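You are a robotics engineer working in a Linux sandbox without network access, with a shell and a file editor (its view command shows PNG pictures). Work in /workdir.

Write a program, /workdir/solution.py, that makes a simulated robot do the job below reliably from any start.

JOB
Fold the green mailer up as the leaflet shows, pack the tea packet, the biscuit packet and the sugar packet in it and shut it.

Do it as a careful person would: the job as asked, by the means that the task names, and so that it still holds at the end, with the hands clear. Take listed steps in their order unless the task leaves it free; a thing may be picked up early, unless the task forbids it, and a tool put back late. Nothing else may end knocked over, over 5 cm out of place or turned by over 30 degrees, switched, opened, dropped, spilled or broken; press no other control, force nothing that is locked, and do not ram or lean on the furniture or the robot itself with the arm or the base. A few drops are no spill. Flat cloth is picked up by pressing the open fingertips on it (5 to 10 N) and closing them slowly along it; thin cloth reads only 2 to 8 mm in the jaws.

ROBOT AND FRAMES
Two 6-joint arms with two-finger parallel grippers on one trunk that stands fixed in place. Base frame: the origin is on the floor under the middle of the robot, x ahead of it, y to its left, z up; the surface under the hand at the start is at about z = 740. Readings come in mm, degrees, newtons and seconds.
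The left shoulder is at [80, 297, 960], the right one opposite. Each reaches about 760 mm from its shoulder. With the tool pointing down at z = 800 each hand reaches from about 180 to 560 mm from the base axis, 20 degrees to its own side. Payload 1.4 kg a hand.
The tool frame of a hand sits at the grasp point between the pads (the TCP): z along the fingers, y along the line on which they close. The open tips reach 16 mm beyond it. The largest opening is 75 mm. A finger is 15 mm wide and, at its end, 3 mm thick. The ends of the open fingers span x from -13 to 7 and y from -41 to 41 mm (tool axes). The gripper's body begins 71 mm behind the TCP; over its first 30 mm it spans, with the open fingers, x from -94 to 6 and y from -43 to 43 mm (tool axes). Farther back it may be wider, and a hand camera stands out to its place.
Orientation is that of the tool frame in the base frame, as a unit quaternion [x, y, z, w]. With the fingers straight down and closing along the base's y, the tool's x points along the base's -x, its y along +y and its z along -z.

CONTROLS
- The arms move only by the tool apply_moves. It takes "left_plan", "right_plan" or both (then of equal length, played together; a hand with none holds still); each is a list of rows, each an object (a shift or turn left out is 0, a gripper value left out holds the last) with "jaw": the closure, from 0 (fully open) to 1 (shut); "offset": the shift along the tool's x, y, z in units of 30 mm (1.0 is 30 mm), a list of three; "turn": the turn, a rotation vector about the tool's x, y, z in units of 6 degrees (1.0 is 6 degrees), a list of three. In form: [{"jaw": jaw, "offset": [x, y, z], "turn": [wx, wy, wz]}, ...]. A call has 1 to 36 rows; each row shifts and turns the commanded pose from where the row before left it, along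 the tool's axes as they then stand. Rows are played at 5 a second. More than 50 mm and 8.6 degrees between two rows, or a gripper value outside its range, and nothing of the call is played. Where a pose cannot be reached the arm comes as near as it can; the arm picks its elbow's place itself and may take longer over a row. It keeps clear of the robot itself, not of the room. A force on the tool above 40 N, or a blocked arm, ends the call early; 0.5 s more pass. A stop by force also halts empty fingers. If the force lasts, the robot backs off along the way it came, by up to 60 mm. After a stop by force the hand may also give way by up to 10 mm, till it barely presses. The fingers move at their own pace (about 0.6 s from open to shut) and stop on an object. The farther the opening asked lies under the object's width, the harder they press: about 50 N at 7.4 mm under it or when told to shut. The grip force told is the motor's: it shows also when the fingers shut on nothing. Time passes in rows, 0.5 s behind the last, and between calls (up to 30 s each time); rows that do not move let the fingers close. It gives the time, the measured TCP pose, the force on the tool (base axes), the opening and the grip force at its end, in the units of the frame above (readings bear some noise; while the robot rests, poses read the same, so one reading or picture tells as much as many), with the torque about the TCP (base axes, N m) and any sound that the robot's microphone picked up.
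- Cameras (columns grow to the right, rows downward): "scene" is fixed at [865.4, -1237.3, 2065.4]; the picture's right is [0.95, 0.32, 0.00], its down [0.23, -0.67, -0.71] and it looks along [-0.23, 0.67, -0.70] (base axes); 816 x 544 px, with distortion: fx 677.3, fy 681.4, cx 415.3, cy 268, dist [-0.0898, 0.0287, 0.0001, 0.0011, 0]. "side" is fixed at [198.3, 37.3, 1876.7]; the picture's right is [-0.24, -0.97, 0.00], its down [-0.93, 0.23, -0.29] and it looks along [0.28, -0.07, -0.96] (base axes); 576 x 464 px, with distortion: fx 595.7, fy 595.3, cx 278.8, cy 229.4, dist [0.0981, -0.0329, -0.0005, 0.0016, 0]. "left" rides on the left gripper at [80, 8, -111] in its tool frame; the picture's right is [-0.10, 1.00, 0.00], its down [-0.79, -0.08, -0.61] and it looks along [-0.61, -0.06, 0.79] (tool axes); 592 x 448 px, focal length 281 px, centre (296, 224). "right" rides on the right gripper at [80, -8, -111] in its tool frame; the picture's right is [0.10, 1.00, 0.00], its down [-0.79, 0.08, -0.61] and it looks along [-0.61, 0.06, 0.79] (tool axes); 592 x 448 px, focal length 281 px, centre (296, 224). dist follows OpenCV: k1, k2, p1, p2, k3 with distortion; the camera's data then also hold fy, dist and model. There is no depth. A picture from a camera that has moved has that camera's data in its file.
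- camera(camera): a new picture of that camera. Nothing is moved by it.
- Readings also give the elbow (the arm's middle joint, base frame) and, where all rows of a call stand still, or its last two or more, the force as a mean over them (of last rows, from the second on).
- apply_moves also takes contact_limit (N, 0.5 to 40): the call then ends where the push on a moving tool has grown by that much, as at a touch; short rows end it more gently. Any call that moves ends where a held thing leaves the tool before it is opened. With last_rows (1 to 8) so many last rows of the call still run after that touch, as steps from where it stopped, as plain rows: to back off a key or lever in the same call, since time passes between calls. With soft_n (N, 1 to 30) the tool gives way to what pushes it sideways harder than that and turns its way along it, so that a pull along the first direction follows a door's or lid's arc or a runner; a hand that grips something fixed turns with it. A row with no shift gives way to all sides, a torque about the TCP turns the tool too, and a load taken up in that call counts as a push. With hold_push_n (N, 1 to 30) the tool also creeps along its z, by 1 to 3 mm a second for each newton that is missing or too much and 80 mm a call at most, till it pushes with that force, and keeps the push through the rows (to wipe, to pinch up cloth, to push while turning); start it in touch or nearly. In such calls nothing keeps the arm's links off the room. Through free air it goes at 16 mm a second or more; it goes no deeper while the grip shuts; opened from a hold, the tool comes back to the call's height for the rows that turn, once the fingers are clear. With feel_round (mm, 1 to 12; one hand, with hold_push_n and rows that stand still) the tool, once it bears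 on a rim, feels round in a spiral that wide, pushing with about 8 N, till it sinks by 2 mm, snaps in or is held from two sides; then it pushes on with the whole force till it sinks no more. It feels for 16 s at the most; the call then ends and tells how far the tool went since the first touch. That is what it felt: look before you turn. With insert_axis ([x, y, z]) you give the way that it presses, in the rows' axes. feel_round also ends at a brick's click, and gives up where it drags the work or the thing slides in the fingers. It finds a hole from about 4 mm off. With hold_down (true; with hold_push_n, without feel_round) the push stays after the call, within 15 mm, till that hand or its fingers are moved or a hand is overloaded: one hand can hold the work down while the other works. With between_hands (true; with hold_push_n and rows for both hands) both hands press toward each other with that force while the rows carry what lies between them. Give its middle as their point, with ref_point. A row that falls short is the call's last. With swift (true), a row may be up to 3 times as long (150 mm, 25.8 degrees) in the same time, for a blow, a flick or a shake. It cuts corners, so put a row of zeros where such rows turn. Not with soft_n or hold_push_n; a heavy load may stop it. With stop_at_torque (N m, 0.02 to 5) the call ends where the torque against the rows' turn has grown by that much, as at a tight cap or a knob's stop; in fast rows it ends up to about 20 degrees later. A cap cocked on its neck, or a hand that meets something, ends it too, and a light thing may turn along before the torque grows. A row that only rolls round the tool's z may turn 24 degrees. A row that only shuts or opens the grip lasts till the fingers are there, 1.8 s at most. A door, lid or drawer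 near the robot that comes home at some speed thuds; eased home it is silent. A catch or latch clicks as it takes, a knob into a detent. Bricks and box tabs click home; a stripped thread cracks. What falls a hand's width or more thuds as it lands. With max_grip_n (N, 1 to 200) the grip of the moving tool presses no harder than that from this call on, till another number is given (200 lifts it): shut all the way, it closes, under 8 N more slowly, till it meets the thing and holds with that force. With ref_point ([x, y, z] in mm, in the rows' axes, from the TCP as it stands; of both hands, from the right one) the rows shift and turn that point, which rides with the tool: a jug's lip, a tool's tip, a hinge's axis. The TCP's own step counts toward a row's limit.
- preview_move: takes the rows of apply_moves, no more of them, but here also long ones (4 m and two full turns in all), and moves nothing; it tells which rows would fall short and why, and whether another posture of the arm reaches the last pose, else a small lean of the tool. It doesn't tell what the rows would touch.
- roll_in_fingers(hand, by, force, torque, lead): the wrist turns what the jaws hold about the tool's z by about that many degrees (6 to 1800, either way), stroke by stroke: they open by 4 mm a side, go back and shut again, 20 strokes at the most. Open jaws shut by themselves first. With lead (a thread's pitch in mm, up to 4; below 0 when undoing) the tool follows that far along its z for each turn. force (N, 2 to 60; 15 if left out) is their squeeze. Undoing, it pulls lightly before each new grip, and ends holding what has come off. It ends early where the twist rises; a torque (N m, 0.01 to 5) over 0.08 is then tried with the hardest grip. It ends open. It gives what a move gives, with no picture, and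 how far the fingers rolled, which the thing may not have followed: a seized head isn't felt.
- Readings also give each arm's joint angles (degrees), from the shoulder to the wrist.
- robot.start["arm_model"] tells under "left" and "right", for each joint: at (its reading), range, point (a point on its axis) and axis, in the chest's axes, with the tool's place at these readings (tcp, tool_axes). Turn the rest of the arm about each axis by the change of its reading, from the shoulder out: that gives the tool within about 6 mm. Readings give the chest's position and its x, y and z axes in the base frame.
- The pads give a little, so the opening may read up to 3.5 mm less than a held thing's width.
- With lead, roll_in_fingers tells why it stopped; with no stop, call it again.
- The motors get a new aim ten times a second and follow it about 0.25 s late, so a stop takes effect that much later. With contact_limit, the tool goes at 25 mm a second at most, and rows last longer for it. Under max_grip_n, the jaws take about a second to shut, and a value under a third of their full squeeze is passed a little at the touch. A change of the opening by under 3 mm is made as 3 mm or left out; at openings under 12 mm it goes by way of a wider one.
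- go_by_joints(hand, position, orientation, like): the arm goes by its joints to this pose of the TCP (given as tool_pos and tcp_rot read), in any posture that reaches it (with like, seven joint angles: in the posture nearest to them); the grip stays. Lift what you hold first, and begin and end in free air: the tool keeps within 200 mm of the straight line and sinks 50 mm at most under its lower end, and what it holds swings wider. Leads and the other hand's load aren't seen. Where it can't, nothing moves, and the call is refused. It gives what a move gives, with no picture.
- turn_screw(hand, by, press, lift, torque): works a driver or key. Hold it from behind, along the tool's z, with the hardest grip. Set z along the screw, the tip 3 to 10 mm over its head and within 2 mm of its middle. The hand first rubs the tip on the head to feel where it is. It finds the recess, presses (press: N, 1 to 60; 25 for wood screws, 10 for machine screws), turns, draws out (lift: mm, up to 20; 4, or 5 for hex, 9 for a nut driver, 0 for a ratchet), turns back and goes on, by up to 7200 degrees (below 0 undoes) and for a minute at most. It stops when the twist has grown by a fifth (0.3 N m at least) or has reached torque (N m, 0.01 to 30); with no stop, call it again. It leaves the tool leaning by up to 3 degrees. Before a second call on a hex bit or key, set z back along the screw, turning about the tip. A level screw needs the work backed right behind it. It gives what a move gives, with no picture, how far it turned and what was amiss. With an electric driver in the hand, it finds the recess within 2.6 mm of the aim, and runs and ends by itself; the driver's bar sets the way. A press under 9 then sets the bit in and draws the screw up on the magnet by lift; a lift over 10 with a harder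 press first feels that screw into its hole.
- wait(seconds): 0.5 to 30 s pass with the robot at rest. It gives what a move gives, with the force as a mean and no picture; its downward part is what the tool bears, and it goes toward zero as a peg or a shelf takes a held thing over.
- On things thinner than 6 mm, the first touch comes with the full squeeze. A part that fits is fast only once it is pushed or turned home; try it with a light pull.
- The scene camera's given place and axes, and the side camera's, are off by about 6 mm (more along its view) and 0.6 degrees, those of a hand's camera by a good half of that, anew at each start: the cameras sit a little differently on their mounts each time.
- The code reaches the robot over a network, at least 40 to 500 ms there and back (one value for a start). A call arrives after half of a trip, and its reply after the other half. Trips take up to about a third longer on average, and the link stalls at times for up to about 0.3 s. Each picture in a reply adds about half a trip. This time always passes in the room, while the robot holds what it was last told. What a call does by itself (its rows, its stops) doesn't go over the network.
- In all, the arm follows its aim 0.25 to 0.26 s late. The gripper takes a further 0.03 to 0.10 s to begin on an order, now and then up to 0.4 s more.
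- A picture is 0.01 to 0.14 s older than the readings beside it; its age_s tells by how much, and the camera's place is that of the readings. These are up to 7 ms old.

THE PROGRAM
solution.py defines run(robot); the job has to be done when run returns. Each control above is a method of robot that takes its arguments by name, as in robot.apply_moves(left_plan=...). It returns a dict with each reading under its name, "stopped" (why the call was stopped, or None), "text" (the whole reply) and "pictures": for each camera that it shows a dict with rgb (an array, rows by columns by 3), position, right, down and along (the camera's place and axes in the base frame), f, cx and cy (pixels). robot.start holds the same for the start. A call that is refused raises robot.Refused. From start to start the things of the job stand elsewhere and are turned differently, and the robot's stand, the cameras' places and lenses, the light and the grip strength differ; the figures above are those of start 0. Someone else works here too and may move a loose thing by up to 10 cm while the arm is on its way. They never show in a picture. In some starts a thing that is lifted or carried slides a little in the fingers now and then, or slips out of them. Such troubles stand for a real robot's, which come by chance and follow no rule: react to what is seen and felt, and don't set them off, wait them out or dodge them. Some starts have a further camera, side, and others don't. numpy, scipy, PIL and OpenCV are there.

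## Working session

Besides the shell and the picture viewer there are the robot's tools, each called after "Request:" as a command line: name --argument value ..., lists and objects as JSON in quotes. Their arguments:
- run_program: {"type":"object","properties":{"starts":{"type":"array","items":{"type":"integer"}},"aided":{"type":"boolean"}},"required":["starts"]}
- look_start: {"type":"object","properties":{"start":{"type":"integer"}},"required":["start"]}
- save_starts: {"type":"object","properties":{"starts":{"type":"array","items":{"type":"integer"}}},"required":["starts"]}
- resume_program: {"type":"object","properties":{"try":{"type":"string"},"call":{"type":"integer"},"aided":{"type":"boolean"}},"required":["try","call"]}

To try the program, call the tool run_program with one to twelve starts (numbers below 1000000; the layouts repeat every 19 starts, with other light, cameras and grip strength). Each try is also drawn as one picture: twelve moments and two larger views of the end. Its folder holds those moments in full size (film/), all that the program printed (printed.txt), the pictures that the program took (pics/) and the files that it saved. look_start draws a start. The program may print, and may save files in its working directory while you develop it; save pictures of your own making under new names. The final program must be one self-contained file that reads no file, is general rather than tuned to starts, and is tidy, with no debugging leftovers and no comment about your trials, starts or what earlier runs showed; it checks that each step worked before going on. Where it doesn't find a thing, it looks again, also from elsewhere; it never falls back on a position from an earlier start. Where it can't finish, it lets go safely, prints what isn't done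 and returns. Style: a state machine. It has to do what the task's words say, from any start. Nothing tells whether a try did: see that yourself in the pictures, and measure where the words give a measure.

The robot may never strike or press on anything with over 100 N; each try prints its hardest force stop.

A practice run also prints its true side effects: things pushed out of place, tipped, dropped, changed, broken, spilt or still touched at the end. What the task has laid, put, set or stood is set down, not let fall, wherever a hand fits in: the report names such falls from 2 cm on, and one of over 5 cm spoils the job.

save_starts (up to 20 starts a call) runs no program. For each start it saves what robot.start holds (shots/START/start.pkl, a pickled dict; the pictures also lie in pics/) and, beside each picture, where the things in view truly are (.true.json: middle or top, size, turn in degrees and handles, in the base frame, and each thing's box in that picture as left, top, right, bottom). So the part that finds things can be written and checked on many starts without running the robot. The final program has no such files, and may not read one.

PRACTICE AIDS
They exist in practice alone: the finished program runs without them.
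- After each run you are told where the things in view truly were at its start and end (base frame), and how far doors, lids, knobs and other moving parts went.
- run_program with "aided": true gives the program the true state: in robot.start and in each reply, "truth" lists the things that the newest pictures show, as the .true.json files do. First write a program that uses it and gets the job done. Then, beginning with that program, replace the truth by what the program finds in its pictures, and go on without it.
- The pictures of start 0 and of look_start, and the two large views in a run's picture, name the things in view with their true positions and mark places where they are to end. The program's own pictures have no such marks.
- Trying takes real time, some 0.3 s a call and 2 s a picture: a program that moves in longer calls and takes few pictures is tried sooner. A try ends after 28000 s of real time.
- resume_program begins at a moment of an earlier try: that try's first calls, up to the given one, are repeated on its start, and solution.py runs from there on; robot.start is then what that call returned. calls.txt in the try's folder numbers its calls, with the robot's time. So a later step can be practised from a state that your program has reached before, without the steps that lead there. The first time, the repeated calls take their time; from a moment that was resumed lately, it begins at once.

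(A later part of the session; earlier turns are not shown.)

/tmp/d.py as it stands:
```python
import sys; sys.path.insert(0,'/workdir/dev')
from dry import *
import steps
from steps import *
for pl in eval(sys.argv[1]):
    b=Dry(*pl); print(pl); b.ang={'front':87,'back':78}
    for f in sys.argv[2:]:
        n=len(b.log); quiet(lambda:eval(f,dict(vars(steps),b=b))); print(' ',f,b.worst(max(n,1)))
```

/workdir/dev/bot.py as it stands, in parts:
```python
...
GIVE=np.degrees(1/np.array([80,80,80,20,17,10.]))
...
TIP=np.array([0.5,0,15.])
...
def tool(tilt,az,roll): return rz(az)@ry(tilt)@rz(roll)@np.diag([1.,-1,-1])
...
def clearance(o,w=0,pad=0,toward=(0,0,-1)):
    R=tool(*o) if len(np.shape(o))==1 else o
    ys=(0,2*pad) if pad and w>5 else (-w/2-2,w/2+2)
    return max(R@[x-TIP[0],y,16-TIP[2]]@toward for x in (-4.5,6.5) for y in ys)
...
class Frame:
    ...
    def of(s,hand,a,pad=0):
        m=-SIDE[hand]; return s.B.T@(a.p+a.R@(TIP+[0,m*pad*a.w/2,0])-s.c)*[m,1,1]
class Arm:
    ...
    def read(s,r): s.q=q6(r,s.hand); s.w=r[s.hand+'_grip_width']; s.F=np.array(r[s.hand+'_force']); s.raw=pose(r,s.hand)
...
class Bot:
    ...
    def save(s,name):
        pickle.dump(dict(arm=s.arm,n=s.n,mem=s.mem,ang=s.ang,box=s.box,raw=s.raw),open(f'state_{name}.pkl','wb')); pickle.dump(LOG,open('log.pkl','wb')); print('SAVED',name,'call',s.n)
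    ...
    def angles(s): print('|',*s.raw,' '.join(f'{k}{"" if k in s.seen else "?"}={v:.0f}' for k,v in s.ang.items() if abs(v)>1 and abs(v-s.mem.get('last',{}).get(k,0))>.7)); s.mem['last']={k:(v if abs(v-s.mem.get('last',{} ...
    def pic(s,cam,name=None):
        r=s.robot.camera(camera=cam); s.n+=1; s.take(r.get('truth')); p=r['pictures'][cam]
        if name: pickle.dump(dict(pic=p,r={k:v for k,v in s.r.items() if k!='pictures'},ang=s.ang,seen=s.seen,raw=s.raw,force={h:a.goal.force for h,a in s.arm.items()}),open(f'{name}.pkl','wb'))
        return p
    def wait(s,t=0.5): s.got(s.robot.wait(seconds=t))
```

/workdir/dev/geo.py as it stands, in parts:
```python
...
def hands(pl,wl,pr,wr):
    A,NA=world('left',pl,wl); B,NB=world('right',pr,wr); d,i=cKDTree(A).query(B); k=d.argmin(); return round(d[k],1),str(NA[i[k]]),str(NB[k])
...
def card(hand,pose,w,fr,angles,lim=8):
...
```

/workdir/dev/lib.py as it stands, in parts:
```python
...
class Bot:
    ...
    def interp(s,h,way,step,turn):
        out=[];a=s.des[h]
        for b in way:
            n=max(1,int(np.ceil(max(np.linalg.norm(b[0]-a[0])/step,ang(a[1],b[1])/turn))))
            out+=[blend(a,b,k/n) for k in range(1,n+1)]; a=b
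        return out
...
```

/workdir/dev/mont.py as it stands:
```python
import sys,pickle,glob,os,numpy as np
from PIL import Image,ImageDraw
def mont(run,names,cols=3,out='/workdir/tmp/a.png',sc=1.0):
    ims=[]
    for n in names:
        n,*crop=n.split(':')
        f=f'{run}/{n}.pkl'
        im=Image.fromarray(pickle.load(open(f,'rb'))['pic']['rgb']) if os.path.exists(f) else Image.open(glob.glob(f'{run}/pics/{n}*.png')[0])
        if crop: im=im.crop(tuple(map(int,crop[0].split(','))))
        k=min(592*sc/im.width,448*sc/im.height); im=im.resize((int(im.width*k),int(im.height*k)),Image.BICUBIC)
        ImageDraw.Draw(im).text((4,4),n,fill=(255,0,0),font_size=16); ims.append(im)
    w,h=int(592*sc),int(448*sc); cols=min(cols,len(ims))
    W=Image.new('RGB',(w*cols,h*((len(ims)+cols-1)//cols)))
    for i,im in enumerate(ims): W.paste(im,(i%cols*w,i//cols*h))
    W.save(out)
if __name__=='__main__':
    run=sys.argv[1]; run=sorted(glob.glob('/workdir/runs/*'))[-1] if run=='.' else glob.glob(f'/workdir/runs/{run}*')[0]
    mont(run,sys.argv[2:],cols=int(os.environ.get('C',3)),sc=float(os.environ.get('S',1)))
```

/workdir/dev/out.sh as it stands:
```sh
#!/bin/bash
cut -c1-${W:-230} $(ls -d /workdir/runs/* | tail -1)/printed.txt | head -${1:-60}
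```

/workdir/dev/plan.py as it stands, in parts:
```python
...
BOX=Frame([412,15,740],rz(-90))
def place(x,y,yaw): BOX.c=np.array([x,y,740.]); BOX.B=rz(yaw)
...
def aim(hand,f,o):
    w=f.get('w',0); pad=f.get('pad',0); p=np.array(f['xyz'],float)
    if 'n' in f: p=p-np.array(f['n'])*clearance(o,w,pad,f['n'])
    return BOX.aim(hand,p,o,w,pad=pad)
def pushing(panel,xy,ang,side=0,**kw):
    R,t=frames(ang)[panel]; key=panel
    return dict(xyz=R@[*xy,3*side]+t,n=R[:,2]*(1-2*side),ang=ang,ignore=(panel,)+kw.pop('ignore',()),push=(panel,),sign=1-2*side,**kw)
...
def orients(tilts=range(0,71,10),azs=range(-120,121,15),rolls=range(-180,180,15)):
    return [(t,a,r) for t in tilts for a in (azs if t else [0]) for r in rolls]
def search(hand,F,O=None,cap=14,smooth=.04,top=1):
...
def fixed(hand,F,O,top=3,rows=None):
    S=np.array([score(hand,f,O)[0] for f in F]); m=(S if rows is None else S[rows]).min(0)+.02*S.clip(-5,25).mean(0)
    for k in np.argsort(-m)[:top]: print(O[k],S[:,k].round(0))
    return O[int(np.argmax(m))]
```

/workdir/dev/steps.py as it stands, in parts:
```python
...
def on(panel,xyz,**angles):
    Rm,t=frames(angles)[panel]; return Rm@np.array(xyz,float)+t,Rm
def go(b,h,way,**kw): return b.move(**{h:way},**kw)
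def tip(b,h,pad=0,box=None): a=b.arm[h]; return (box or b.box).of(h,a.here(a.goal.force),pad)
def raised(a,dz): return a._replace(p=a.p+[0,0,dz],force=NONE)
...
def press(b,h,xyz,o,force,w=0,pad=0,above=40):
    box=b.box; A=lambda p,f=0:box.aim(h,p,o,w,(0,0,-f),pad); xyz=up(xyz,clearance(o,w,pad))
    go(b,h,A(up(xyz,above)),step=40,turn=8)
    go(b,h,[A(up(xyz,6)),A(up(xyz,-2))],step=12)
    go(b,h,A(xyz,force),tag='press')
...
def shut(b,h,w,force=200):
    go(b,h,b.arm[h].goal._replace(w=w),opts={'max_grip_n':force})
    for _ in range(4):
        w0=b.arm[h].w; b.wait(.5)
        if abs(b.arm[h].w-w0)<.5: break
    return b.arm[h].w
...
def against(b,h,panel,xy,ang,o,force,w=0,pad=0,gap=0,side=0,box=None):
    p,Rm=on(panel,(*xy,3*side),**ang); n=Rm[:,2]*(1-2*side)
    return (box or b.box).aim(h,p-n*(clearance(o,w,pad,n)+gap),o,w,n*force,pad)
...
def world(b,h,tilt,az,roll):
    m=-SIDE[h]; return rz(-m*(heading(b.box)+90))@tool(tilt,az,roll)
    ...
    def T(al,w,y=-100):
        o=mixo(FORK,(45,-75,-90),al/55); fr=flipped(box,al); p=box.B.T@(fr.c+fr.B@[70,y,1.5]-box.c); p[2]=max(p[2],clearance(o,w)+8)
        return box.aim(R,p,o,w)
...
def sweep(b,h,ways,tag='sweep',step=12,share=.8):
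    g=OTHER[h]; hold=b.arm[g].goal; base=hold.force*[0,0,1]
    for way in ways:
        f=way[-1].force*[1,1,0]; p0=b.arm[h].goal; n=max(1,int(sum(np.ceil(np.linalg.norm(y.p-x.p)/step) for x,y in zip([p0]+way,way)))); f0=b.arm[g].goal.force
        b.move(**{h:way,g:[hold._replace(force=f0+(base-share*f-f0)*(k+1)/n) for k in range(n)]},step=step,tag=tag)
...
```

```bash
cd /workdir; grep -v 'IK!' runs/020_start12/printed.txt | cut -c1-200 | tail -13
```

```text
34 off l at[114.1 146.3  71.2] e[ 16.1 -72.6 -17.1] F[-0.4  2.  -1.5] w50 34 off r at[180.2 113.   72.8] e[  25.5 -101.5  -15.6] F[-0.7  0.9 -1.7] w50 | [401.0, 65.0, 742.0] -87.0 0 
BOTH inner 16 (10, 0, -90) 50 1.5
[array([243.1,  -4.6,   2.5]), array([243.8,  -5.4,  -2.1])]
2 [243.2  -1.2   5.4] [-8.5  0.7 -1.4] [242.9  -4.6   4.8] [11.  -3.1  0.4] | [405.0, 69.0, 741.0] -87.0 0 outerR=2
5 [242.9  -0.5   7.1] [-12.2   1.2  -2.2] [243.2  -6.3   5. ] [12.1 -2.9  0.5] | [405.0, 69.0, 742.0] -88.0 0 outerL=2
8 [243.3  -1.6  10.1] [-13.    1.9  -1.1] [243.   -4.1   7.7] [12.8  0.8 -1.9] | [405.0, 69.0, 741.0] -87.0 0 topR=1 innerR=1
12 [241.7  -1.3  15.7] [-11.   -0.1  -0.7] [241.9  -3.4  15. ] [10.8  0.4 -0.5] | [405.0, 69.0, 741.0] -87.0 0 innerL=5 topR=6 topL=5 innerR=6
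16 [240.4  -2.2  21.5] [-13.5  -0.2  -0.1] [241.1  -4.3  17.2] [12.8  1.5 -0.5] | [405.0, 69.0, 741.0] -87.0 0 innerL=8 topR=7 topL=7 innerR=7
22 [238.1  -1.7  27.5] [-13.3   0.7   0.4] [238.6  -4.2  24. ] [13.1  1.7  0.7] | [405.0, 69.0, 741.0] -87.0 0 innerL=10 topR=9 topL=9 innerR=10
30 [234.8  -2.4  35.8] [-12.4   0.4   1.9] [234.8  -4.4  32.3] [12.7  0.3  3. ] | [405.0, 69.0, 741.0] -87.0 0 innerL=14 topR=12 topL=13 innerR=14
45 [228.   -2.5  47.3] [-10.1   0.8   3. ] [230.4  -4.5  41. ] [9.6 2.1 2.5] | [405.0, 69.0, 741.0] -87.0 0 innerL=24 topR=14 topL=14 innerR=21
60 [218.2  -2.5  57.8] [-8.8  0.6  4.9] [222.4  -4.5  50.1] [8.5 0.4 3.7] | [405.0, 69.0, 742.0] -87.0 0 innerL=36 topL=13 innerR=31
48 off l at[231.    0.5  97.9] e[ 5.5  2.5 -1.4] F[-0.4  0.3 -1.2] w50 48 off r at[224.5  -0.1 100.9] e[-0.7  1.9  1.5] F[-0.1  1.8 -1.5] w50 | [405.0, 69.0, 742.0] -87.0 0 innerL=13 topR=-1 topL=-1 i
```

```bash
cd /workdir; cat >> dev/steps.py <<'E'
def leaning(tilt,back): return rx(back)@tool(tilt,0,-90)
def wall_pose(c1,beta): return dict(outerR=c1,topR=beta/2,innerR=beta/2)
ROLL=((38,15,55,50,0),(52,20,52,56,1),(66,25,45,60,1.5),(80,33,38,64,2),(90,45,30,64,2.5),(90,65,20,64,3),(90,85,12,64,3.5),(90,105,8,64,4),(90,120,6,54,4),(90,135,4,42,4),(90,150,2,31,4),(90,165,0,20,4),(90,178,0,11,4))
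def roll_aim(b,h,c1,beta,tilt,w,f,box,gap=0,y=-12,r=45):
    a=against(b,h,'innerR',(173+r,y),wall_pose(c1,beta),leaning(tilt,18),f,w,1,gap,box=box)
    if beta>60: a=a._replace(force=box.aim(h,NONE,(0,0,0),force=(-np.interp(beta,(60,105,135,178),(2.5,2,3.5,6)),0,-np.interp(beta,(60,90,135,178),(2,4,4.5,3)))).force)
    return a
E
cat > /tmp/p.py <<'E'
import sys; sys.path.insert(0,'/workdir/dev')
from plan import *
import plan
from steps import *
place(400,10,-90)
base={'front':85,'back':78,'fearR':85,'fearL':85,'bearR':85,'bearL':85}
A=[]
for k in ROLL:
    a=roll_aim(None,R,*k,BOX); A.append(a); ang=dict(base,**wall_pose(*k[:2]))
    print(k,BOX.of(R,a,1),BOX.of(R,a,-1),round(ik(R,a.p,a.R)[1]),{n:(float(v[0]),v[1]) for n,v in geo.card(R,a[:2],a.w,(BOX.c,BOX.B),ang).items()})
done=dict(base,**wall_pose(90,180))
for xy in ((30,0),(50,0),(50,-25)):
    F=[dict(xyz=(*xy,5),ang=done,ignore=('base',),other=a) for a in (A[6],A[8])]
    print(xy); fixed(L,F,orients(range(0,41,5),range(-90,91,15),range(-180,180,15)))
E
time python3 /tmp/p.py
```

```text
(38, 15, 55, 50, 0) [186.3 -12.   84.4] [215.    0.7  45.4] 31 {'innerR': (0.0, 'f+0')}
(52, 20, 52, 56, 1) [159.3 -12.  106.4] [193.8   1.6  64.5] 36 {'innerR': (-0.0, 'f+0')}
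(66, 25, 45, 60, 1.5) [127.2 -12.  119.8] [169.7   1.1  79.4] 45 {'innerR': (0.0, 'f+0')}
(80, 33, 38, 64, 2) [ 91.4 -12.  123.1] [141.9   0.2  85.6] 54 {'innerR': (0.0, 'f+0')}
(90, 45, 30, 64, 2.5) [ 62.  -12.  115.6] [117.5  -2.1  85.1] 57 {'innerR': (0.0, 'f+0')}
(90, 65, 20, 64, 3) [ 50.9 -12.  103.1] [111.   -5.2  82.3] 61 {'innerR': (-0.0, 'f+0')}
(90, 85, 12, 64, 3.5) [ 44.5 -12.   87.7] [107.1  -7.9  75. ] 64 {'innerR': (0.0, 'f+0')}
(90, 105, 8, 64, 4) [ 43.6 -12.   71. ] [107.   -9.2  62.6] 63 {'innerR': (0.0, 'f+0')}
(90, 120, 6, 54, 4) [ 46.8 -12.   58.8] [100.5 -10.3  53.4] 63 {'outerR': (5.6, 'f-0'), 'innerR': (0.0, 'f+0'), 'fearR': (4.2, 'f-0')}
(90, 135, 4, 42, 4) [ 53.  -12.   47.8] [ 94.9 -11.1  45. ] 63 {'outerR': (0.1, 'f-0'), 'topR': (2.7, 'f-0'), 'innerR': (-0.0, 'f+0'), 'fearR': (-1.2, 'f-0')}
(90, 150, 2, 31, 4) [ 62.  -12.   38.8] [ 93.  -11.7  37.8] 63 {'outerR': (-1.5, 'f-0'), 'topR': (0.4, 'f-1'), 'innerR': (0.0, 'f+0'), 'fearR': (-1.5, 'f-0')}
(90, 165, 0, 20, 4) [ 73.1 -12.   32.7] [ 93.1 -12.   32.7] 63 {'outerR': (-1.4, 'f-0'), 'topR': (-0.4, 'f-1'), 'innerR': (-0.0, 'f+0'), 'fearR': (-1.5, 'f-0')}
(90, 178, 0, 11, 4) [ 83.6 -12.   29.9] [ 94.6 -12.   29.9] 64 {'outerR': (-0.2, 'f-1'), 'topR': (1.3, 'f-1'), 'innerR': (0.0, 'f+0'), 'fearR': (-1.4, 'f-0')}
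(30, 0)
(20, -75, -15) [4. 1.]
(20, -75, -30) [1. 1.]
(35, 15, -15) [1. 1.]
(50, 0)
(15, -90, 0) [1. 1.]
(15, -75, -15) [1. 1.]
(20, 0, 0) [2. 0.]
(50, -25)
(0, 0, -90) [4. 4.]
(5, -90, 0) [4. 4.]
(5, -45, -45) [2. 2.]
real	0m11.722s
user	0m11.174s
sys	0m0.647s
```

```bash
cd /workdir; cat > /tmp/p.py <<'E'
import sys; sys.path.insert(0,'/workdir/dev')
from plan import *
import plan
from steps import *
place(400,10,-90)
base={'front':85,'back':80,'fearR':85,'fearL':85,'bearR':85,'bearL':85}
up_=dict(base,**wall_pose(55,35))
other=BOX.aim(R,(75,0,135),(10,0,-90),40,pad=-1)
for xy in ((20,0),(0,0),(0,-15),(20,-15)):
    F=[dict(xyz=(*xy,z),ang=up_,ignore=('base',),other=other) for z in (5,50)]
    print(xy); fixed(L,F,orients(range(0,41,5),range(-90,91,15),range(-180,180,15)))
E
time python3 /tmp/p.py
```

```text
(20, 0)
(25, -60, -45) [7. 5.]
(30, -60, -30) [4. 3.]
(25, -45, -45) [2. 5.]
(0, 0)
(35, -60, -45) [1. 0.]
(35, -45, -45) [-1.  1.]
(10, -75, -90) [-0. -1.]
(0, -15)
(35, -45, -45) [4. 1.]
(25, -45, -60) [ 2. -0.]
(5, -45, -120) [ 0. -1.]
(20, -15)
(20, -45, -60) [5. 6.]
(20, -60, -45) [8. 4.]
(20, -45, -45) [7. 3.]
real	0m15.689s
user	0m14.706s
sys	0m1.177s
```

```bash
cd /workdir; cat > /tmp/p.py <<'E'
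import sys; sys.path.insert(0,'/workdir/dev')
from plan import *
import plan
from steps import *
place(400,10,-90)
base={'front':85,'back':80,'fearR':90,'fearL':90,'bearR':90,'bearL':90}
A=[roll_aim(None,R,*k,BOX) for k in ROLL]+[BOX.aim(R,(60,0,135),(35,0,-90),40,pad=-1)]
for xy in ((50,0),(65,0),(80,0)):
    F=[dict(xyz=(*xy,5),ang=dict(base,outerL=90,topL=45,innerL=45),ignore=('base','outerR'),other=a) for a in (A[6],A[8],A[-1])]
    print(xy); fixed(L,F,orients(range(0,51,5),range(-90,91,15),range(-180,180,15)))
E
time python3 /tmp/p.py
```

```text
(50, 0)
(20, -90, 0) [4. 4. 4.]
(25, -75, 0) [2. 2. 2.]
(20, -75, -15) [2. 2. 2.]
(65, 0)
(20, 45, -30) [2. 2. 2.]
(20, -90, 0) [2. 2. 2.]
(20, -90, 15) [2. 2. 2.]
(80, 0)
(5, 30, -15) [1. 0. 1.]
(10, 75, -60) [ 1. -0.  1.]
(5, 45, -30) [ 1. -0.  1.]
real	0m12.808s
user	0m12.206s
sys	0m0.783s
```

```bash
cd /workdir; cat > /tmp/p.py <<'E'
import sys; sys.path.insert(0,'/workdir/dev')
from plan import *
import plan
from steps import *
place(400,10,-90)
base={'front':85,'back':80,'fearR':90,'fearL':90,'bearR':90,'bearL':90}
A=[roll_aim(None,R,*k,BOX) for k in ROLL]+[BOX.aim(R,(60,0,135),(35,0,-90),40,pad=-1)]
def cmd(h,a): 
    q,_=ik(h,a.p,a.R); return fk(h,q+GIVE*(jac(h,q,TIP)[:3].T@a.force))
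for p,o in (((50,0),(20,-90,0)),((50,-5),(15,-90,0)),((50,-10),(18,-70,-20)),((40,-10),(20,-60,-30)),((55,-15),(15,-80,-10)),((50,-20),(12,-70,-20))):
    a=BOX.aim(L,(*p,5),o,force=(0,0,-14))
    print(p,o,{n:(float(v[0]),v[1]) for n,v in geo.card(L,a[:2],0,(BOX.c,BOX.B),dict(base,outerL=45,topL=10,innerL=10),lim=20).items() if n not in('base','table')})
    print('    ',[float(geo.hands(a[:2],0,w[:2],w.w)[0]) for w in A[4:]],[float(geo.hands(cmd(L,a),0,cmd(R,w),w.w)[0]) for w in A[4:]])
print('sym')
for k in ROLL[3:]:
    l,r=[roll_aim(None,h,*k,BOX) for h in H]; print(k,geo.hands(l[:2],l.w,r[:2],r.w),geo.hands(cmd(L,l),l.w,cmd(R,r),r.w))
E
time python3 /tmp/p.py
```

```text
(50, 0) (20, -90, 0) {'lid': (10.6, 'f-2'), 'fearL': (2.7, 'body'), 'wingL': (12.9, 'body')}
     [64.8, 53.6, 46.9, 39.1, 37.2, 39.4, 40.2, 43.1, 49.1, 40.0] [78.8, 62.8, 49.3, 45.7, 45.8, 44.5, 41.4, 40.0, 43.3, 43.3]
(50, -5) (15, -90, 0) {'back': (17.5, 'f+2'), 'lid': (6.6, 'f-2'), 'fearL': (5.3, 'body'), 'bearL': (19.8, 'f+2'), 'wingL': (8.2, 'body')}
     [64.8, 53.6, 46.2, 39.5, 37.5, 39.5, 40.2, 43.1, 49.1, 40.7] [77.9, 61.8, 47.8, 44.2, 43.8, 43.2, 40.2, 38.9, 42.3, 38.9]
(50, -10) (18, -70, -20) {'lid': (14.0, 'f+2'), 'fearL': (-1.3, 'body'), 'bearL': (13.4, 'f+2'), 'wingL': (14.1, 'f+2')}
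     [75.8, 63.4, 55.7, 50.5, 49.4, 51.4, 51.2, 53.4, 59.1, 48.8] [90.7, 75.6, 69.3, 65.7, 64.0, 62.3, 58.4, 56.0, 58.8, 61.8]
(40, -10) (20, -60, -30) {'lid': (14.1, 'f+2'), 'fearL': (-0.8, 'body'), 'bearL': (16.2, 'body'), 'wingL': (14.7, 'body')}
     [72.1, 59.0, 51.3, 48.2, 46.7, 48.5, 47.7, 49.4, 54.9, 46.6] [90.0, 75.0, 69.1, 67.5, 63.2, 61.5, 57.6, 55.2, 58.0, 65.1]
(55, -15) (15, -80, -10) {'lid': (15.8, 'f+2'), 'fearL': (2.0, 'body'), 'bearL': (12.8, 'f+2'), 'wingL': (15.8, 'f+2')}
     [74.6, 62.9, 55.8, 48.5, 47.2, 49.6, 49.9, 52.5, 58.5, 47.9] [87.0, 71.7, 62.0, 58.4, 58.3, 57.2, 54.1, 52.3, 55.1, 54.1]
(50, -20) (12, -70, -20) {'back': (18.3, 'f+2'), 'lid': (14.6, 'f+2'), 'fearL': (2.2, 'body'), 'bearL': (14.1, 'f+2'), 'wingL': (15.1, 'body')}
     [72.3, 60.2, 52.9, 46.3, 45.2, 47.4, 47.6, 50.0, 55.9, 47.0] [84.8, 69.5, 60.9, 57.4, 56.9, 56.1, 52.3, 49.8, 52.6, 52.0]
sym
(80, 33, 38, 64, 2) (np.float64(178.5), 'f-0', 'f+0') (np.float64(171.0), 'f-0', 'f+0')
(90, 45, 30, 64, 2.5) (np.float64(119.6), 'f-0', 'f+0') (np.float64(114.1), 'f-0', 'f+0')
(90, 65, 20, 64, 3) (np.float64(97.3), 'f-0', 'f+0') (np.float64(86.9), 'f-0', 'f+0')
(90, 85, 12, 64, 3.5) (np.float64(73.7), 'f-2', 'f+2') (np.float64(66.6), 'f-2', 'f+2')
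(90, 105, 8, 64, 4) (np.float64(62.3), 'f-2', 'f+2') (np.float64(56.9), 'f-2', 'f+2')
(90, 120, 6, 54, 4) (np.float64(63.8), 'f-2', 'f+2') (np.float64(53.4), 'f-2', 'f+2')
(90, 135, 4, 42, 4) (np.float64(68.7), 'body', 'body') (np.float64(53.5), 'body', 'body')
(90, 150, 2, 31, 4) (np.float64(70.3), 'body', 'body') (np.float64(47.2), 'body', 'body')
(90, 165, 0, 20, 4) (np.float64(76.1), 'body', 'body') (np.float64(44.7), 'body', 'body')
(90, 178, 0, 11, 4) (np.float64(88.3), 'body', 'body') (np.float64(50.7), 'body', 'body')
real	0m7.899s
user	0m8.057s
sys	0m0.032s
```

```bash
cd /workdir; python3 - <<'E'
s=open('dev/steps.py').read()
s=s.replace("ROLL=((38,15,55,50,0)","ROLL=((38,15,55,56,0)").replace("(52,20,52,56,1),(66,25,45,60,1.5),(80,33,38,64,2)","(52,20,52,64,1),(66,25,45,64,1.5),(80,33,38,64,2)").replace("ROLL=((38,15,55,56,0)","ROLL=((38,15,55,64,0)")
s=s.replace("(2.5,2,3.5,6)","(2.5,2,3,4)")
s+='''
RAISE=((0,3,8,10),(0,7,8,10),(0,12,7,10),(0,18,6,10),(4,26,4,10),(14,33,2.5,10),(30,38,1.5,14),(45,42,1,18),(60,45,1,22),(75,48,.5,26),(88,50,.5,30))
def raise_side(b,h,w=40):
    box=b.box; o=(10,0,-90); A=lambda p,f=NONE:box.aim(h,p,o,w,f,-1); x,y=245,0; z=clearance(o,w,-1)
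    go(b,h,A((x+12,y,40)),step=40,turn=8)
    go(b,h,[A((x+12,y,z+6)),A((x+12,y,z-3))],step=12)
    go(b,h,A((x+12,y,z),(0,0,-3))); z=tip(b,h,-1,box)[2]
    go(b,h,[A((x,y,z),(-2,0,-3))],step=5)
    sweep(b,h,[[A((x,y,z),(-8,0,-3))]],tag='edge'); d=tip(b,h,-1,box)-[x,y,0]; d[1]=0
    def S(c1,beta,n,tilt):
        p,Rm=on('innerR',(np.interp(c1,(14,75),(245,233)),y,0),**wall_pose(c1,beta))
        return box.aim(h,p+d,leaning(tilt,np.interp(c1,(14,60),(0,15))),w,-n*Rm[:,0]+(1+c1/90)*Rm[:,2],-1)
    sweep(b,h,[[S(*k) for k in RAISE[i:j]] for i,j in ((0,4),(4,7),(7,11))],step=8)
    b.pic('scene','up'+h); b.wait(5); b.angles()
    sweep(b,h,[[S(c,be,0,t)._replace(force=NONE) for c,be,t in ((70,38,22),(50,28,15))]],step=15,tag='ease')
    go(b,h,[raised(b.arm[h].goal,45)],tag='off')
def roll_side(b,h):
    box=b.box; S=lambda k,**kw:roll_aim(b,h,*k,box,**kw); a=S(ROLL[0])
    go(b,h,[box.aim(h,(215,-12,160),leaning(30,18),64,pad=1),box.aim(h,(240,-12,115),leaning(50,18),64,pad=1),box.aim(h,(225,-12,82),leaning(55,18),64,pad=1),a],step=25,tag='behind')
    for i,j in ((1,4),(4,6),(6,8),(8,10),(10,12),(12,13)):
        sweep(b,h,[[S(k) for k in ROLL[i:j]]],step=7); b.pic('scene',f'roll{j}{h[0]}')
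    print(shut(b,h,0,30)); b.angles()
HOLD=(15,-75,-15)
'''
open('dev/steps.py','w').write(s)
E
python3 /tmp/d.py "[(400,10,-90)]" "press(b,L,(50,-10,3),HOLD,14,above=110)" "raise_side(b,R)" "roll_side(b,R)" "rise(b,L)" "raise_side(b,L)" "roll_side(b,L)"
cat > solution.py <<'E'
import sys; sys.path.insert(0,'/workdir/dev')
from steps import *
def run(robot):
    b=Bot(robot,('039','earsl'))
    go(b,R,b.box.aim(R,(240,0,130),(10,0,-90),40),step=40,turn=8)
    go(b,L,b.box.aim(L,(130,-10,150),HOLD),step=40,turn=8)
    press(b,L,(50,-10,3),HOLD,14,above=110)
    raise_side(b,R); b.save('r1')
    roll_side(b,R); b.save('r2'); b.pic(R,'c'); print(b.ang)
E
```

```text
(400, 10, -90)
  press(b,L,(50,-10,3),HOLD,14,above=110) joint 45@1go:9  board 71@2press  leaf 99@1go:9  hands 26@1go:9  dp 58@2press  
  raise_side(b,R) joint 17@3go:9  board 72@11ease  leaf 99@3go:9  hands 37@10sweep  dp 59@11ease  
  roll_side(b,R) joint 28@13behind  board 72@14sweep  leaf 99@13behind  hands 44@18sweep  dp 51@14sweep  
  rise(b,L) joint 41@21rise:16  board 84@21rise:16  leaf 99@21rise:16  hands 39@21rise:16  dp 15@21rise:16  
  raise_side(b,L) joint 36@31off  board 84@30ease  leaf 99@22go:9  hands 57@29sweep  dp 39@26edge  
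  roll_side(b,L) joint 28@32behind  board 84@33sweep  leaf 99@32behind  hands 61@37sweep  dp 16@38sweep  
```

Request:
resume_program --try "039_start12" --call 175 --aided true

```text
start 12: the program ran to its end; ended at 504 s after 33 calls; force stops 0; side effects: tp box is still touched; tp box right side is still touched; tp box right inner is still touched; picture: runs/041_start12/film.png
truly, at the start (base frame, mm): green mailer middle [408.0, 50.0, 741.0], turned -90.0 degrees; tea packet middle [303.0, 476.0, 748.0], turned 45.0 degrees; green mailer inside top [412.0, 50.0, 743.0], turned -90.0 degrees; biscuit packet middle [433.0, 354.0, 748.0], turned -27.0 degrees; sugar packet middle [297.0, -202.0, 748.0], turned -116.0 degrees; green mailer right front ear middle [314.0, -67.0, 741.0], turned to -0.0 degrees (shut 90.0, open 0.0); green mailer front wall middle [313.0, 49.0, 741.0], turned to -0.0 degrees (shut 90.0, open 0.0); green mailer right outer wall middle [408.0, -80.0, 741.0], turned to -0.0 degrees (shut 90.0, open 0.0); green mailer left inner wall middle [407.0, 259.0, 741.0], turned to 0.0 degrees (shut 90.0, open 0.0); green mailer right wall top middle [408.0, -120.0, 741.0], turned to 0.0 degrees (shut 90.0, open 0.0); green mailer left wall top middle [407.0, 220.0, 741.0], turned to 0.0 degrees (shut 90.0, open 0.0); green mailer left front ear middle [313.0, 166.0, 741.0], turned to -0.0 degrees (shut 90.0, open 0.0); green mailer right inner wall middle [408.0, -159.0, 741.0], turned to 0.0 degrees (shut 90.0, open 0.0); green mailer left outer wall middle [407.0, 180.0, 741.0], turned to -0.0 degrees (shut 90.0, open 0.0); green mailer right back ear middle [502.0, -66.0, 741.0], turned to 0.0 degrees (shut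 90.0, open 0.0); green mailer back wall middle [503.0, 50.0, 741.0], turned to -0.0 degrees (shut 90.0, open 0.0)
truly, at the end (base frame, mm): green mailer middle [399.0, 10.0, 741.0], turned -89.0 degrees; tea packet middle [303.0, 476.0, 748.0], turned 45.0 degrees; green mailer inside top [403.0, 10.0, 743.0], turned -89.0 degrees; biscuit packet middle [468.0, 452.0, 748.0], turned 0.0 degrees; sugar packet middle [403.0, -396.0, 748.0], turned 180.0 degrees; green mailer right wall top middle [400.0, -82.0, 818.0], turned to 31.7 degrees (shut 90.0, open 0.0); green mailer right inner wall middle [400.0, -59.0, 792.0], turned to 111.6 degrees (shut 90.0, open 0.0); green mailer right front ear middle [362.0, -81.0, 780.0], turned to 89.5 degrees (shut 90.0, open 0.0); green mailer right outer wall middle [400.0, -84.0, 778.0], turned to 89.6 degrees (shut 90.0, open 0.0); green mailer left front ear middle [360.0, 102.0, 780.0], turned to 84.3 degrees (shut 90.0, open 0.0); green mailer right back ear middle [445.0, -80.0, 783.0], turned to 89.4 degrees (shut 90.0, open 0.0); green mailer front wall middle [335.0, 9.0, 777.0], turned to 81.1 degrees (shut 90.0, open 0.0); green mailer left back ear middle [444.0, 107.0, 783.0], turned to 74.8 degrees (shut 90.0, open 0.0); green mailer left outer wall middle [398.0, 140.0, 741.0], turned to 0.0 degrees (shut 90.0, open 0.0); green mailer back wall middle [470.0, 11.0, 776.0], turned to 72.0 degrees (shut 90.0, open 0.0); green mailer left wall top middle [398.0, 180.0, 742.0], turned to 0.7 degrees (shut 90.0, open 0.0)
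truly, parts that move: green mailer right front ear turns from 90 (shut) to 0 (open) degrees: -0 at the start, -6.7 to 144.1 on the way, 89.5 at the end; green mailer front wall turns from 90 (shut) to 0 (open) degrees: -0 at the start, -0 to 90.7 on the way, 81.1 at the end; green mailer right outer wall turns from 90 (shut) to 0 (open) degrees: -0 at the start, -0 to 92.6 on the way, 89.6 at the end; green mailer left inner wall turns from 90 (shut) to 0 (open) degrees: 0 at the start, -0.1 to 0 on the way, -0.1 at the end; green mailer right wall top turns from 90 (shut) to 0 (open) degrees: 0 at the start, 0 to 54.8 on the way, 31.7 at the end; green mailer left wall top turns from 90 (shut) to 0 (open) degrees: 0 at the start, 0 to 0.8 on the way, 0.7 at the end; green mailer left front ear turns from 90 (shut) to 0 (open) degrees: -0 at the start, -10.3 to 146.4 on the way, 84.3 at the end; green mailer right inner wall turns from 90 (shut) to 0 (open) degrees: 0 at the start, 0 to 113 on the way, 111.6 at the end
 innerR=5
187 sweep r at[171.5  -1.2 110.2] e[ 3.8 -0.8  1.3] F[ 1.3  3.  -0.2] w40 187 sweep l at[ 49.5 -11.9   5. ] e[-0.5 -1.9 -0.6] F[ 1.2  0.2 16.8] w0 | [399.0, 10.0, 741.0] -89.0 0 outerR=34 topR=15 innerR=14
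188 sweep r at[ 40.9  -3.3 124. ] e[ 9.5 -0.7 -5.4] F[ 3.5 -2.7  1.4] w40 188 sweep l at[ 49.9 -10.8   5.7] e[-0.1 -0.8  0.1] F[ 0.3  0.6 16.7] w0 | [399.0, 10.0, 741.0] -89.0 0 fearR=106 outerR=92 topR=24 bearR=98
| [399.0, 10.0, 741.0] -89.0 0 topR=25
191 ease r at[138.6  -3.7 128.5] e[ 0.7 -2.7 -1. ] F[ 1.1 -3.3 -0.8] w40 191 ease l at[49.9 -9.8  5.8] e[-0.1  0.2  0.2] F[-1.2  2.3 18.2] w0 | [399.0, 10.0, 741.0] -89.0 0 fearR=84 outerR=58 topR=12 innerR=2
192 off r at[137.8  -2.2 178. ] e[-0.1 -1.1  3.5] F[-0.1 -1.  -2. ] w40 | [399.0, 10.0, 741.0] -89.0 0 
SAVED r1 call 192
193 behind r at[205.6  -1.6  57.7] e[ 0.9  2.3 -1.7] F[ 1.7  1.2 -0.9] w64 | [399.0, 10.0, 741.0] -89.0 0 outerR=50 bearR=78
194 sweep r at[114.5  -9.7 103.8] e[-2.1 -3.8 -0.5] F[ 1.1  0.4 -2. ] w64 194 sweep l at[ 48.5 -12.1   5.4] e[-1.5 -2.1 -0.2] F[ 0.8  0.8 16.7] w0 | [399.0, 10.0, 741.0] -89.0 0 fearR=89 outerR=88 topR=13 bearR=89
196 sweep r at[ 80.5 -14.5  90.1] e[-0.5 -5.8 -2.6] F[ 3.  -3.1  1.3] w64 196 sweep l at[ 48.5 -12.2   5.4] e[-1.5 -2.2 -0.2] F[ 1.4  1.  16.5] w0 | [399.0, 10.0, 741.0] -89.0 0 fearR=107 outerR=93 topR=45 innerR=13 bearR=101
198 sweep r at[ 74.4 -16.6  65.2] e[-0.9 -6.  -1.6] F[ 3.8 -4.3  3.5] w64 198 sweep l at[ 48.9 -11.7   5.4] e[-1.1 -1.7 -0.2] F[ 1.4  0.5 16. ] w0 | [399.0, 10.0, 741.0] -89.0 0 topR=55 innerR=47 bearR=104
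200 sweep r at[ 70.6 -14.7  50.9] e[-3.4 -3.1  4.5] F[ 4.3 -3.7  7.7] w42 200 sweep l at[ 48.4 -12.5   5.4] e[-1.6 -2.5 -0.2] F[ 2.6 -1.3 15.9] w0 | [399.0, 10.0, 741.0] -89.0 0 fearR=103 front=81 topR=42 innerR=85 bearR=98
202 sweep r at[ 79.7 -14.8  48.2] e[-3.4 -2.8 15.5] F[ 8.3 -5.3 11.7] w27 202 sweep l at[ 48.9 -12.5   5.3] e[-1.1 -2.5 -0.3] F[ 5.1 -0.2 15.7] w0 | [399.0, 10.0, 741.0] -89.0 0 fearR=90 outerR=90 topR=32 innerR=113 bearR=89
204 sweep r at[ 80.  -14.4  49. ] e[-9.2 -2.4 19.1] F[ 1.2  0.7 11.5] w27 204 sweep l at[ 48.4 -12.4   5.3] e[-1.6 -2.4 -0.3] F[ 3.7  0.6 16.8] w0 | [399.0, 10.0, 741.0] -89.0 0 
27.8
| [399.0, 10.0, 741.0] -89.0 0 innerR=112
SAVED r2 call 207
{'fearR': 89.5, 'front': 81.1, 'outerR': 89.6, 'innerL': -0.1, 'topR': 31.7, 'topL': 0.7, 'fearL': 84.3, 'innerR': 111.6, 'outerL': 0.0, 'bearR': 89.4, 'back': 72.0, 'bearL': 74.8, 'wingL': 0.1, 'lid': 0.3, 'wingR': 0.1, 'tuck': -1.1}
```

```bash
cd /workdir; W=260 dev/out.sh 32; K=330,130,630,360; python3 dev/mont.py . upright:$K roll4r:$K roll6r:$K roll8r:$K roll10r:$K c
```

```text
180 press l at[51.3 -9.7  5.5] e[ 1.3  0.3 -0.1] F[-1.1 -0.9 14.4] w0 | [399.0, 10.0, 741.0] -89.0 0 
185 edge r at[224.1  -2.9   1.2] e[-1.2 -2.9 -1.2] F[ 8.1 -4.4  3.4] w40 185 edge l at[ 48.8 -12.9   5.5] e[-1.2 -2.9 -0.1] F[ 8.5 -2.1 14.5] w0 | [399.0, 10.0, 741.0] -89.0 0 
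186 sweep r at[223.1  -2.   22.9] e[ 1.9 -2.  -1.7] F[ 5.2 -0.1 -1.8] w40 186 sweep l at[ 48.6 -12.4   5.9] e[-1.4 -2.4  0.3] F[ 4.4 -0.9 14.5] w0 | [399.0, 10.0, 741.0] -89.0 0 outerR=3 topR=5 innerR=5
187 sweep r at[171.5  -1.2 110.2] e[ 3.8 -0.8  1.3] F[ 1.3  3.  -0.2] w40 187 sweep l at[ 49.5 -11.9   5. ] e[-0.5 -1.9 -0.6] F[ 1.2  0.2 16.8] w0 | [399.0, 10.0, 741.0] -89.0 0 outerR=34 topR=15 innerR=14
188 sweep r at[ 40.9  -3.3 124. ] e[ 9.5 -0.7 -5.4] F[ 3.5 -2.7  1.4] w40 188 sweep l at[ 49.9 -10.8   5.7] e[-0.1 -0.8  0.1] F[ 0.3  0.6 16.7] w0 | [399.0, 10.0, 741.0] -89.0 0 fearR=106 outerR=92 topR=24 bearR=98
| [399.0, 10.0, 741.0] -89.0 0 topR=25
191 ease r at[138.6  -3.7 128.5] e[ 0.7 -2.7 -1. ] F[ 1.1 -3.3 -0.8] w40 191 ease l at[49.9 -9.8  5.8] e[-0.1  0.2  0.2] F[-1.2  2.3 18.2] w0 | [399.0, 10.0, 741.0] -89.0 0 fearR=84 outerR=58 topR=12 innerR=2
192 off r at[137.8  -2.2 178. ] e[-0.1 -1.1  3.5] F[-0.1 -1.  -2. ] w40 | [399.0, 10.0, 741.0] -89.0 0 
SAVED r1 call 192
193 behind r at[205.6  -1.6  57.7] e[ 0.9  2.3 -1.7] F[ 1.7  1.2 -0.9] w64 | [399.0, 10.0, 741.0] -89.0 0 outerR=50 bearR=78
194 sweep r at[114.5  -9.7 103.8] e[-2.1 -3.8 -0.5] F[ 1.1  0.4 -2. ] w64 194 sweep l at[ 48.5 -12.1   5.4] e[-1.5 -2.1 -0.2] F[ 0.8  0.8 16.7] w0 | [399.0, 10.0, 741.0] -89.0 0 fearR=89 outerR=88 topR=13 bearR=89
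196 sweep r at[ 80.5 -14.5  90.1] e[-0.5 -5.8 -2.6] F[ 3.  -3.1  1.3] w64 196 sweep l at[ 48.5 -12.2   5.4] e[-1.5 -2.2 -0.2] F[ 1.4  1.  16.5] w0 | [399.0, 10.0, 741.0] -89.0 0 fearR=107 outerR=93 topR=45 innerR=13 bearR=101
198 sweep r at[ 74.4 -16.6  65.2] e[-0.9 -6.  -1.6] F[ 3.8 -4.3  3.5] w64 198 sweep l at[ 48.9 -11.7   5.4] e[-1.1 -1.7 -0.2] F[ 1.4  0.5 16. ] w0 | [399.0, 10.0, 741.0] -89.0 0 topR=55 innerR=47 bearR=104
200 sweep r at[ 70.6 -14.7  50.9] e[-3.4 -3.1  4.5] F[ 4.3 -3.7  7.7] w42 200 sweep l at[ 48.4 -12.5   5.4] e[-1.6 -2.5 -0.2] F[ 2.6 -1.3 15.9] w0 | [399.0, 10.0, 741.0] -89.0 0 fearR=103 front=81 topR=42 innerR=85 bearR=98
202 sweep r at[ 79.7 -14.8  48.2] e[-3.4 -2.8 15.5] F[ 8.3 -5.3 11.7] w27 202 sweep l at[ 48.9 -12.5   5.3] e[-1.1 -2.5 -0.3] F[ 5.1 -0.2 15.7] w0 | [399.0, 10.0, 741.0] -89.0 0 fearR=90 outerR=90 topR=32 innerR=113 bearR=89
204 sweep r at[ 80.  -14.4  49. ] e[-9.2 -2.4 19.1] F[ 1.2  0.7 11.5] w27 204 sweep l at[ 48.4 -12.4   5.3] e[-1.6 -2.4 -0.3] F[ 3.7  0.6 16.8] w0 | [399.0, 10.0, 741.0] -89.0 0 
27.8
| [399.0, 10.0, 741.0] -89.0 0 innerR=112
SAVED r2 call 207
{'fearR': 89.5, 'front': 81.1, 'outerR': 89.6, 'innerL': -0.1, 'topR': 31.7, 'topL': 0.7, 'fearL': 84.3, 'innerR': 111.6, 'outerL': 0.0, 'bearR': 89.4, 'back': 72.0, 'bearL': 74.8, 'wingL': 0.1, 'lid': 0.3, 'wingR': 0.1, 'tuck': -1.1}
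```

View /workdir/tmp/a.png

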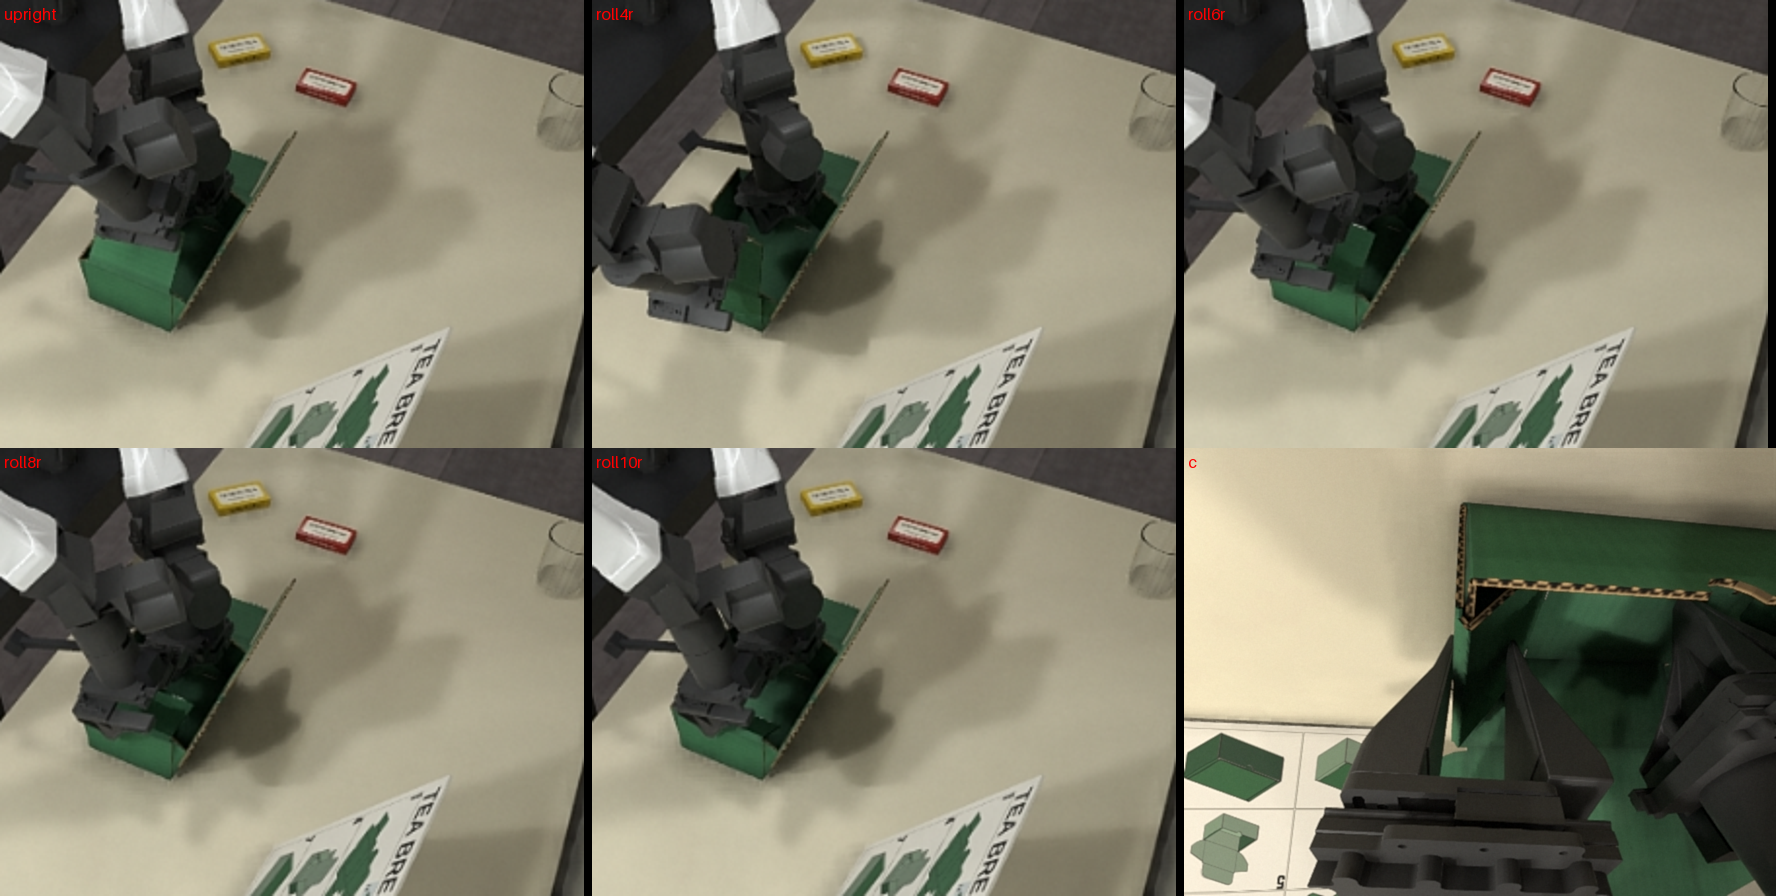

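```bash
cd /workdir; cat > /tmp/p.py <<'E'
import sys; sys.path.insert(0,'/workdir/dev')
from plan import *
import plan
from steps import *
place(412,45,-50)
class B: box=BOX
hold=BOX.aim(R,(0,-33,6),(55,-85,-90))
for t in (130,140,150,160,168):
    for o,p in (((55,-85,-90),(0,-33,6)),((45,-85,-90),(0,-30,6))):
        a=BOX.aim(R,p,o)
        for lid in range(0,-90,-2):
            c=geo.card(R,a[:2],0,(BOX.c,BOX.B),{'back':t,'lid':lid},lim=3)
            if all(c.get(k,(9,))[0]>0.5 for k in ('lid','tuck','wingR','wingL')): break
        print(t,o,lid,c.get('back'),end=' | ')
    print()
for x in (55,25):
  F=[pushing('back',(x,121),{'back':t,'lid':l},other=hold,ignore=('lid',) if t>150 else ()) for t,l in ((45,0),(60,0),(90,0),(120,0),(140,0),(155,-22),(168,-42))]
  for f in F: f['ignore']=('back',)
  search(L,F,orients(range(10,81,10),range(-90,91,15),range(-180,180,15)))
print(Rot.from_matrix(world(B,L,58,1,-138)@np.diag([1,-1,-1.])).as_euler('ZYZ',degrees=True))
E
time python3 /tmp/p.py
```

```text
130 (55, -85, -90) 0 None | 130 (45, -85, -90) 0 None | 
140 (55, -85, -90) 0 None | 140 (45, -85, -90) -6 None | 
150 (55, -85, -90) -14 None | 150 (45, -85, -90) -26 None | 
160 (55, -85, -90) -32 None | 160 (45, -85, -90) -46 None | 
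168 (55, -85, -90) -46 None | 168 (45, -85, -90) -58 None | 
[ 55. 104.  44.] (70, 45, -105) slack -2 joint,table,card,room,other [20.  3. -2. 53. 82.] best -2
[55. 91. 54.] (70, 45, -105) slack 11 joint,table,card,room,other [19. 15. 11. 65. 82.] best 11
[55. 61. 64.] (60, 45, -105) slack 22 joint,table,card,room,other [ 28.  43.  22. 106.  82.] best 22
[55. 29. 56.] (50, 45, -105) slack 28 joint,table,card,room,other [ 38.  56.  37. 126.  82.] best 28
[55. 12. 43.] (50, 45, -105) slack 28 joint,table,card,room,other [ 38.  43.  43. 111.  82.] best 28
[55.  3. 29.] (50, 45, -105) slack 26 joint,table,card,room,other [38. 29. 38. 97. 76.] best 27
[55. -1. 16.] (50, 45, -105) slack 18 joint,table,card,room,other [38. 15. 25. 82. 67.] best 23

[ 25. 104.  44.] (80, 45, -90) slack -2 joint,table,card,room,other [ 5.  9. -2. 34. 82.] best -2
[25. 91. 54.] (80, 45, -90) slack 7 joint,table,card,room,other [ 9. 20. 13. 45. 82.] best 7
[25. 61. 64.] (70, 45, -90) slack 14 joint,table,card,room,other [18. 47. 19. 88. 82.] best 22
[25. 29. 56.] (60, 45, -90) slack 23 joint,table,card,room,other [ 28.  57.  35. 106.  82.] best 28
[25. 12. 43.] (60, 45, -90) slack 23 joint,table,card,room,other [28. 44. 43. 92. 76.] best 26
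[25.  3. 29.] (60, 45, -90) slack 19 joint,table,card,room,other [29. 31. 29. 77. 62.] best 19
[25. -1. 16.] (60, 45, -90) slack 13 joint,table,card,room,other [29. 17. 16. 62. 52.] best 14

[  41.   58. -138.]
real	0m19.751s
user	0m18.882s
sys	0m1.356s
```

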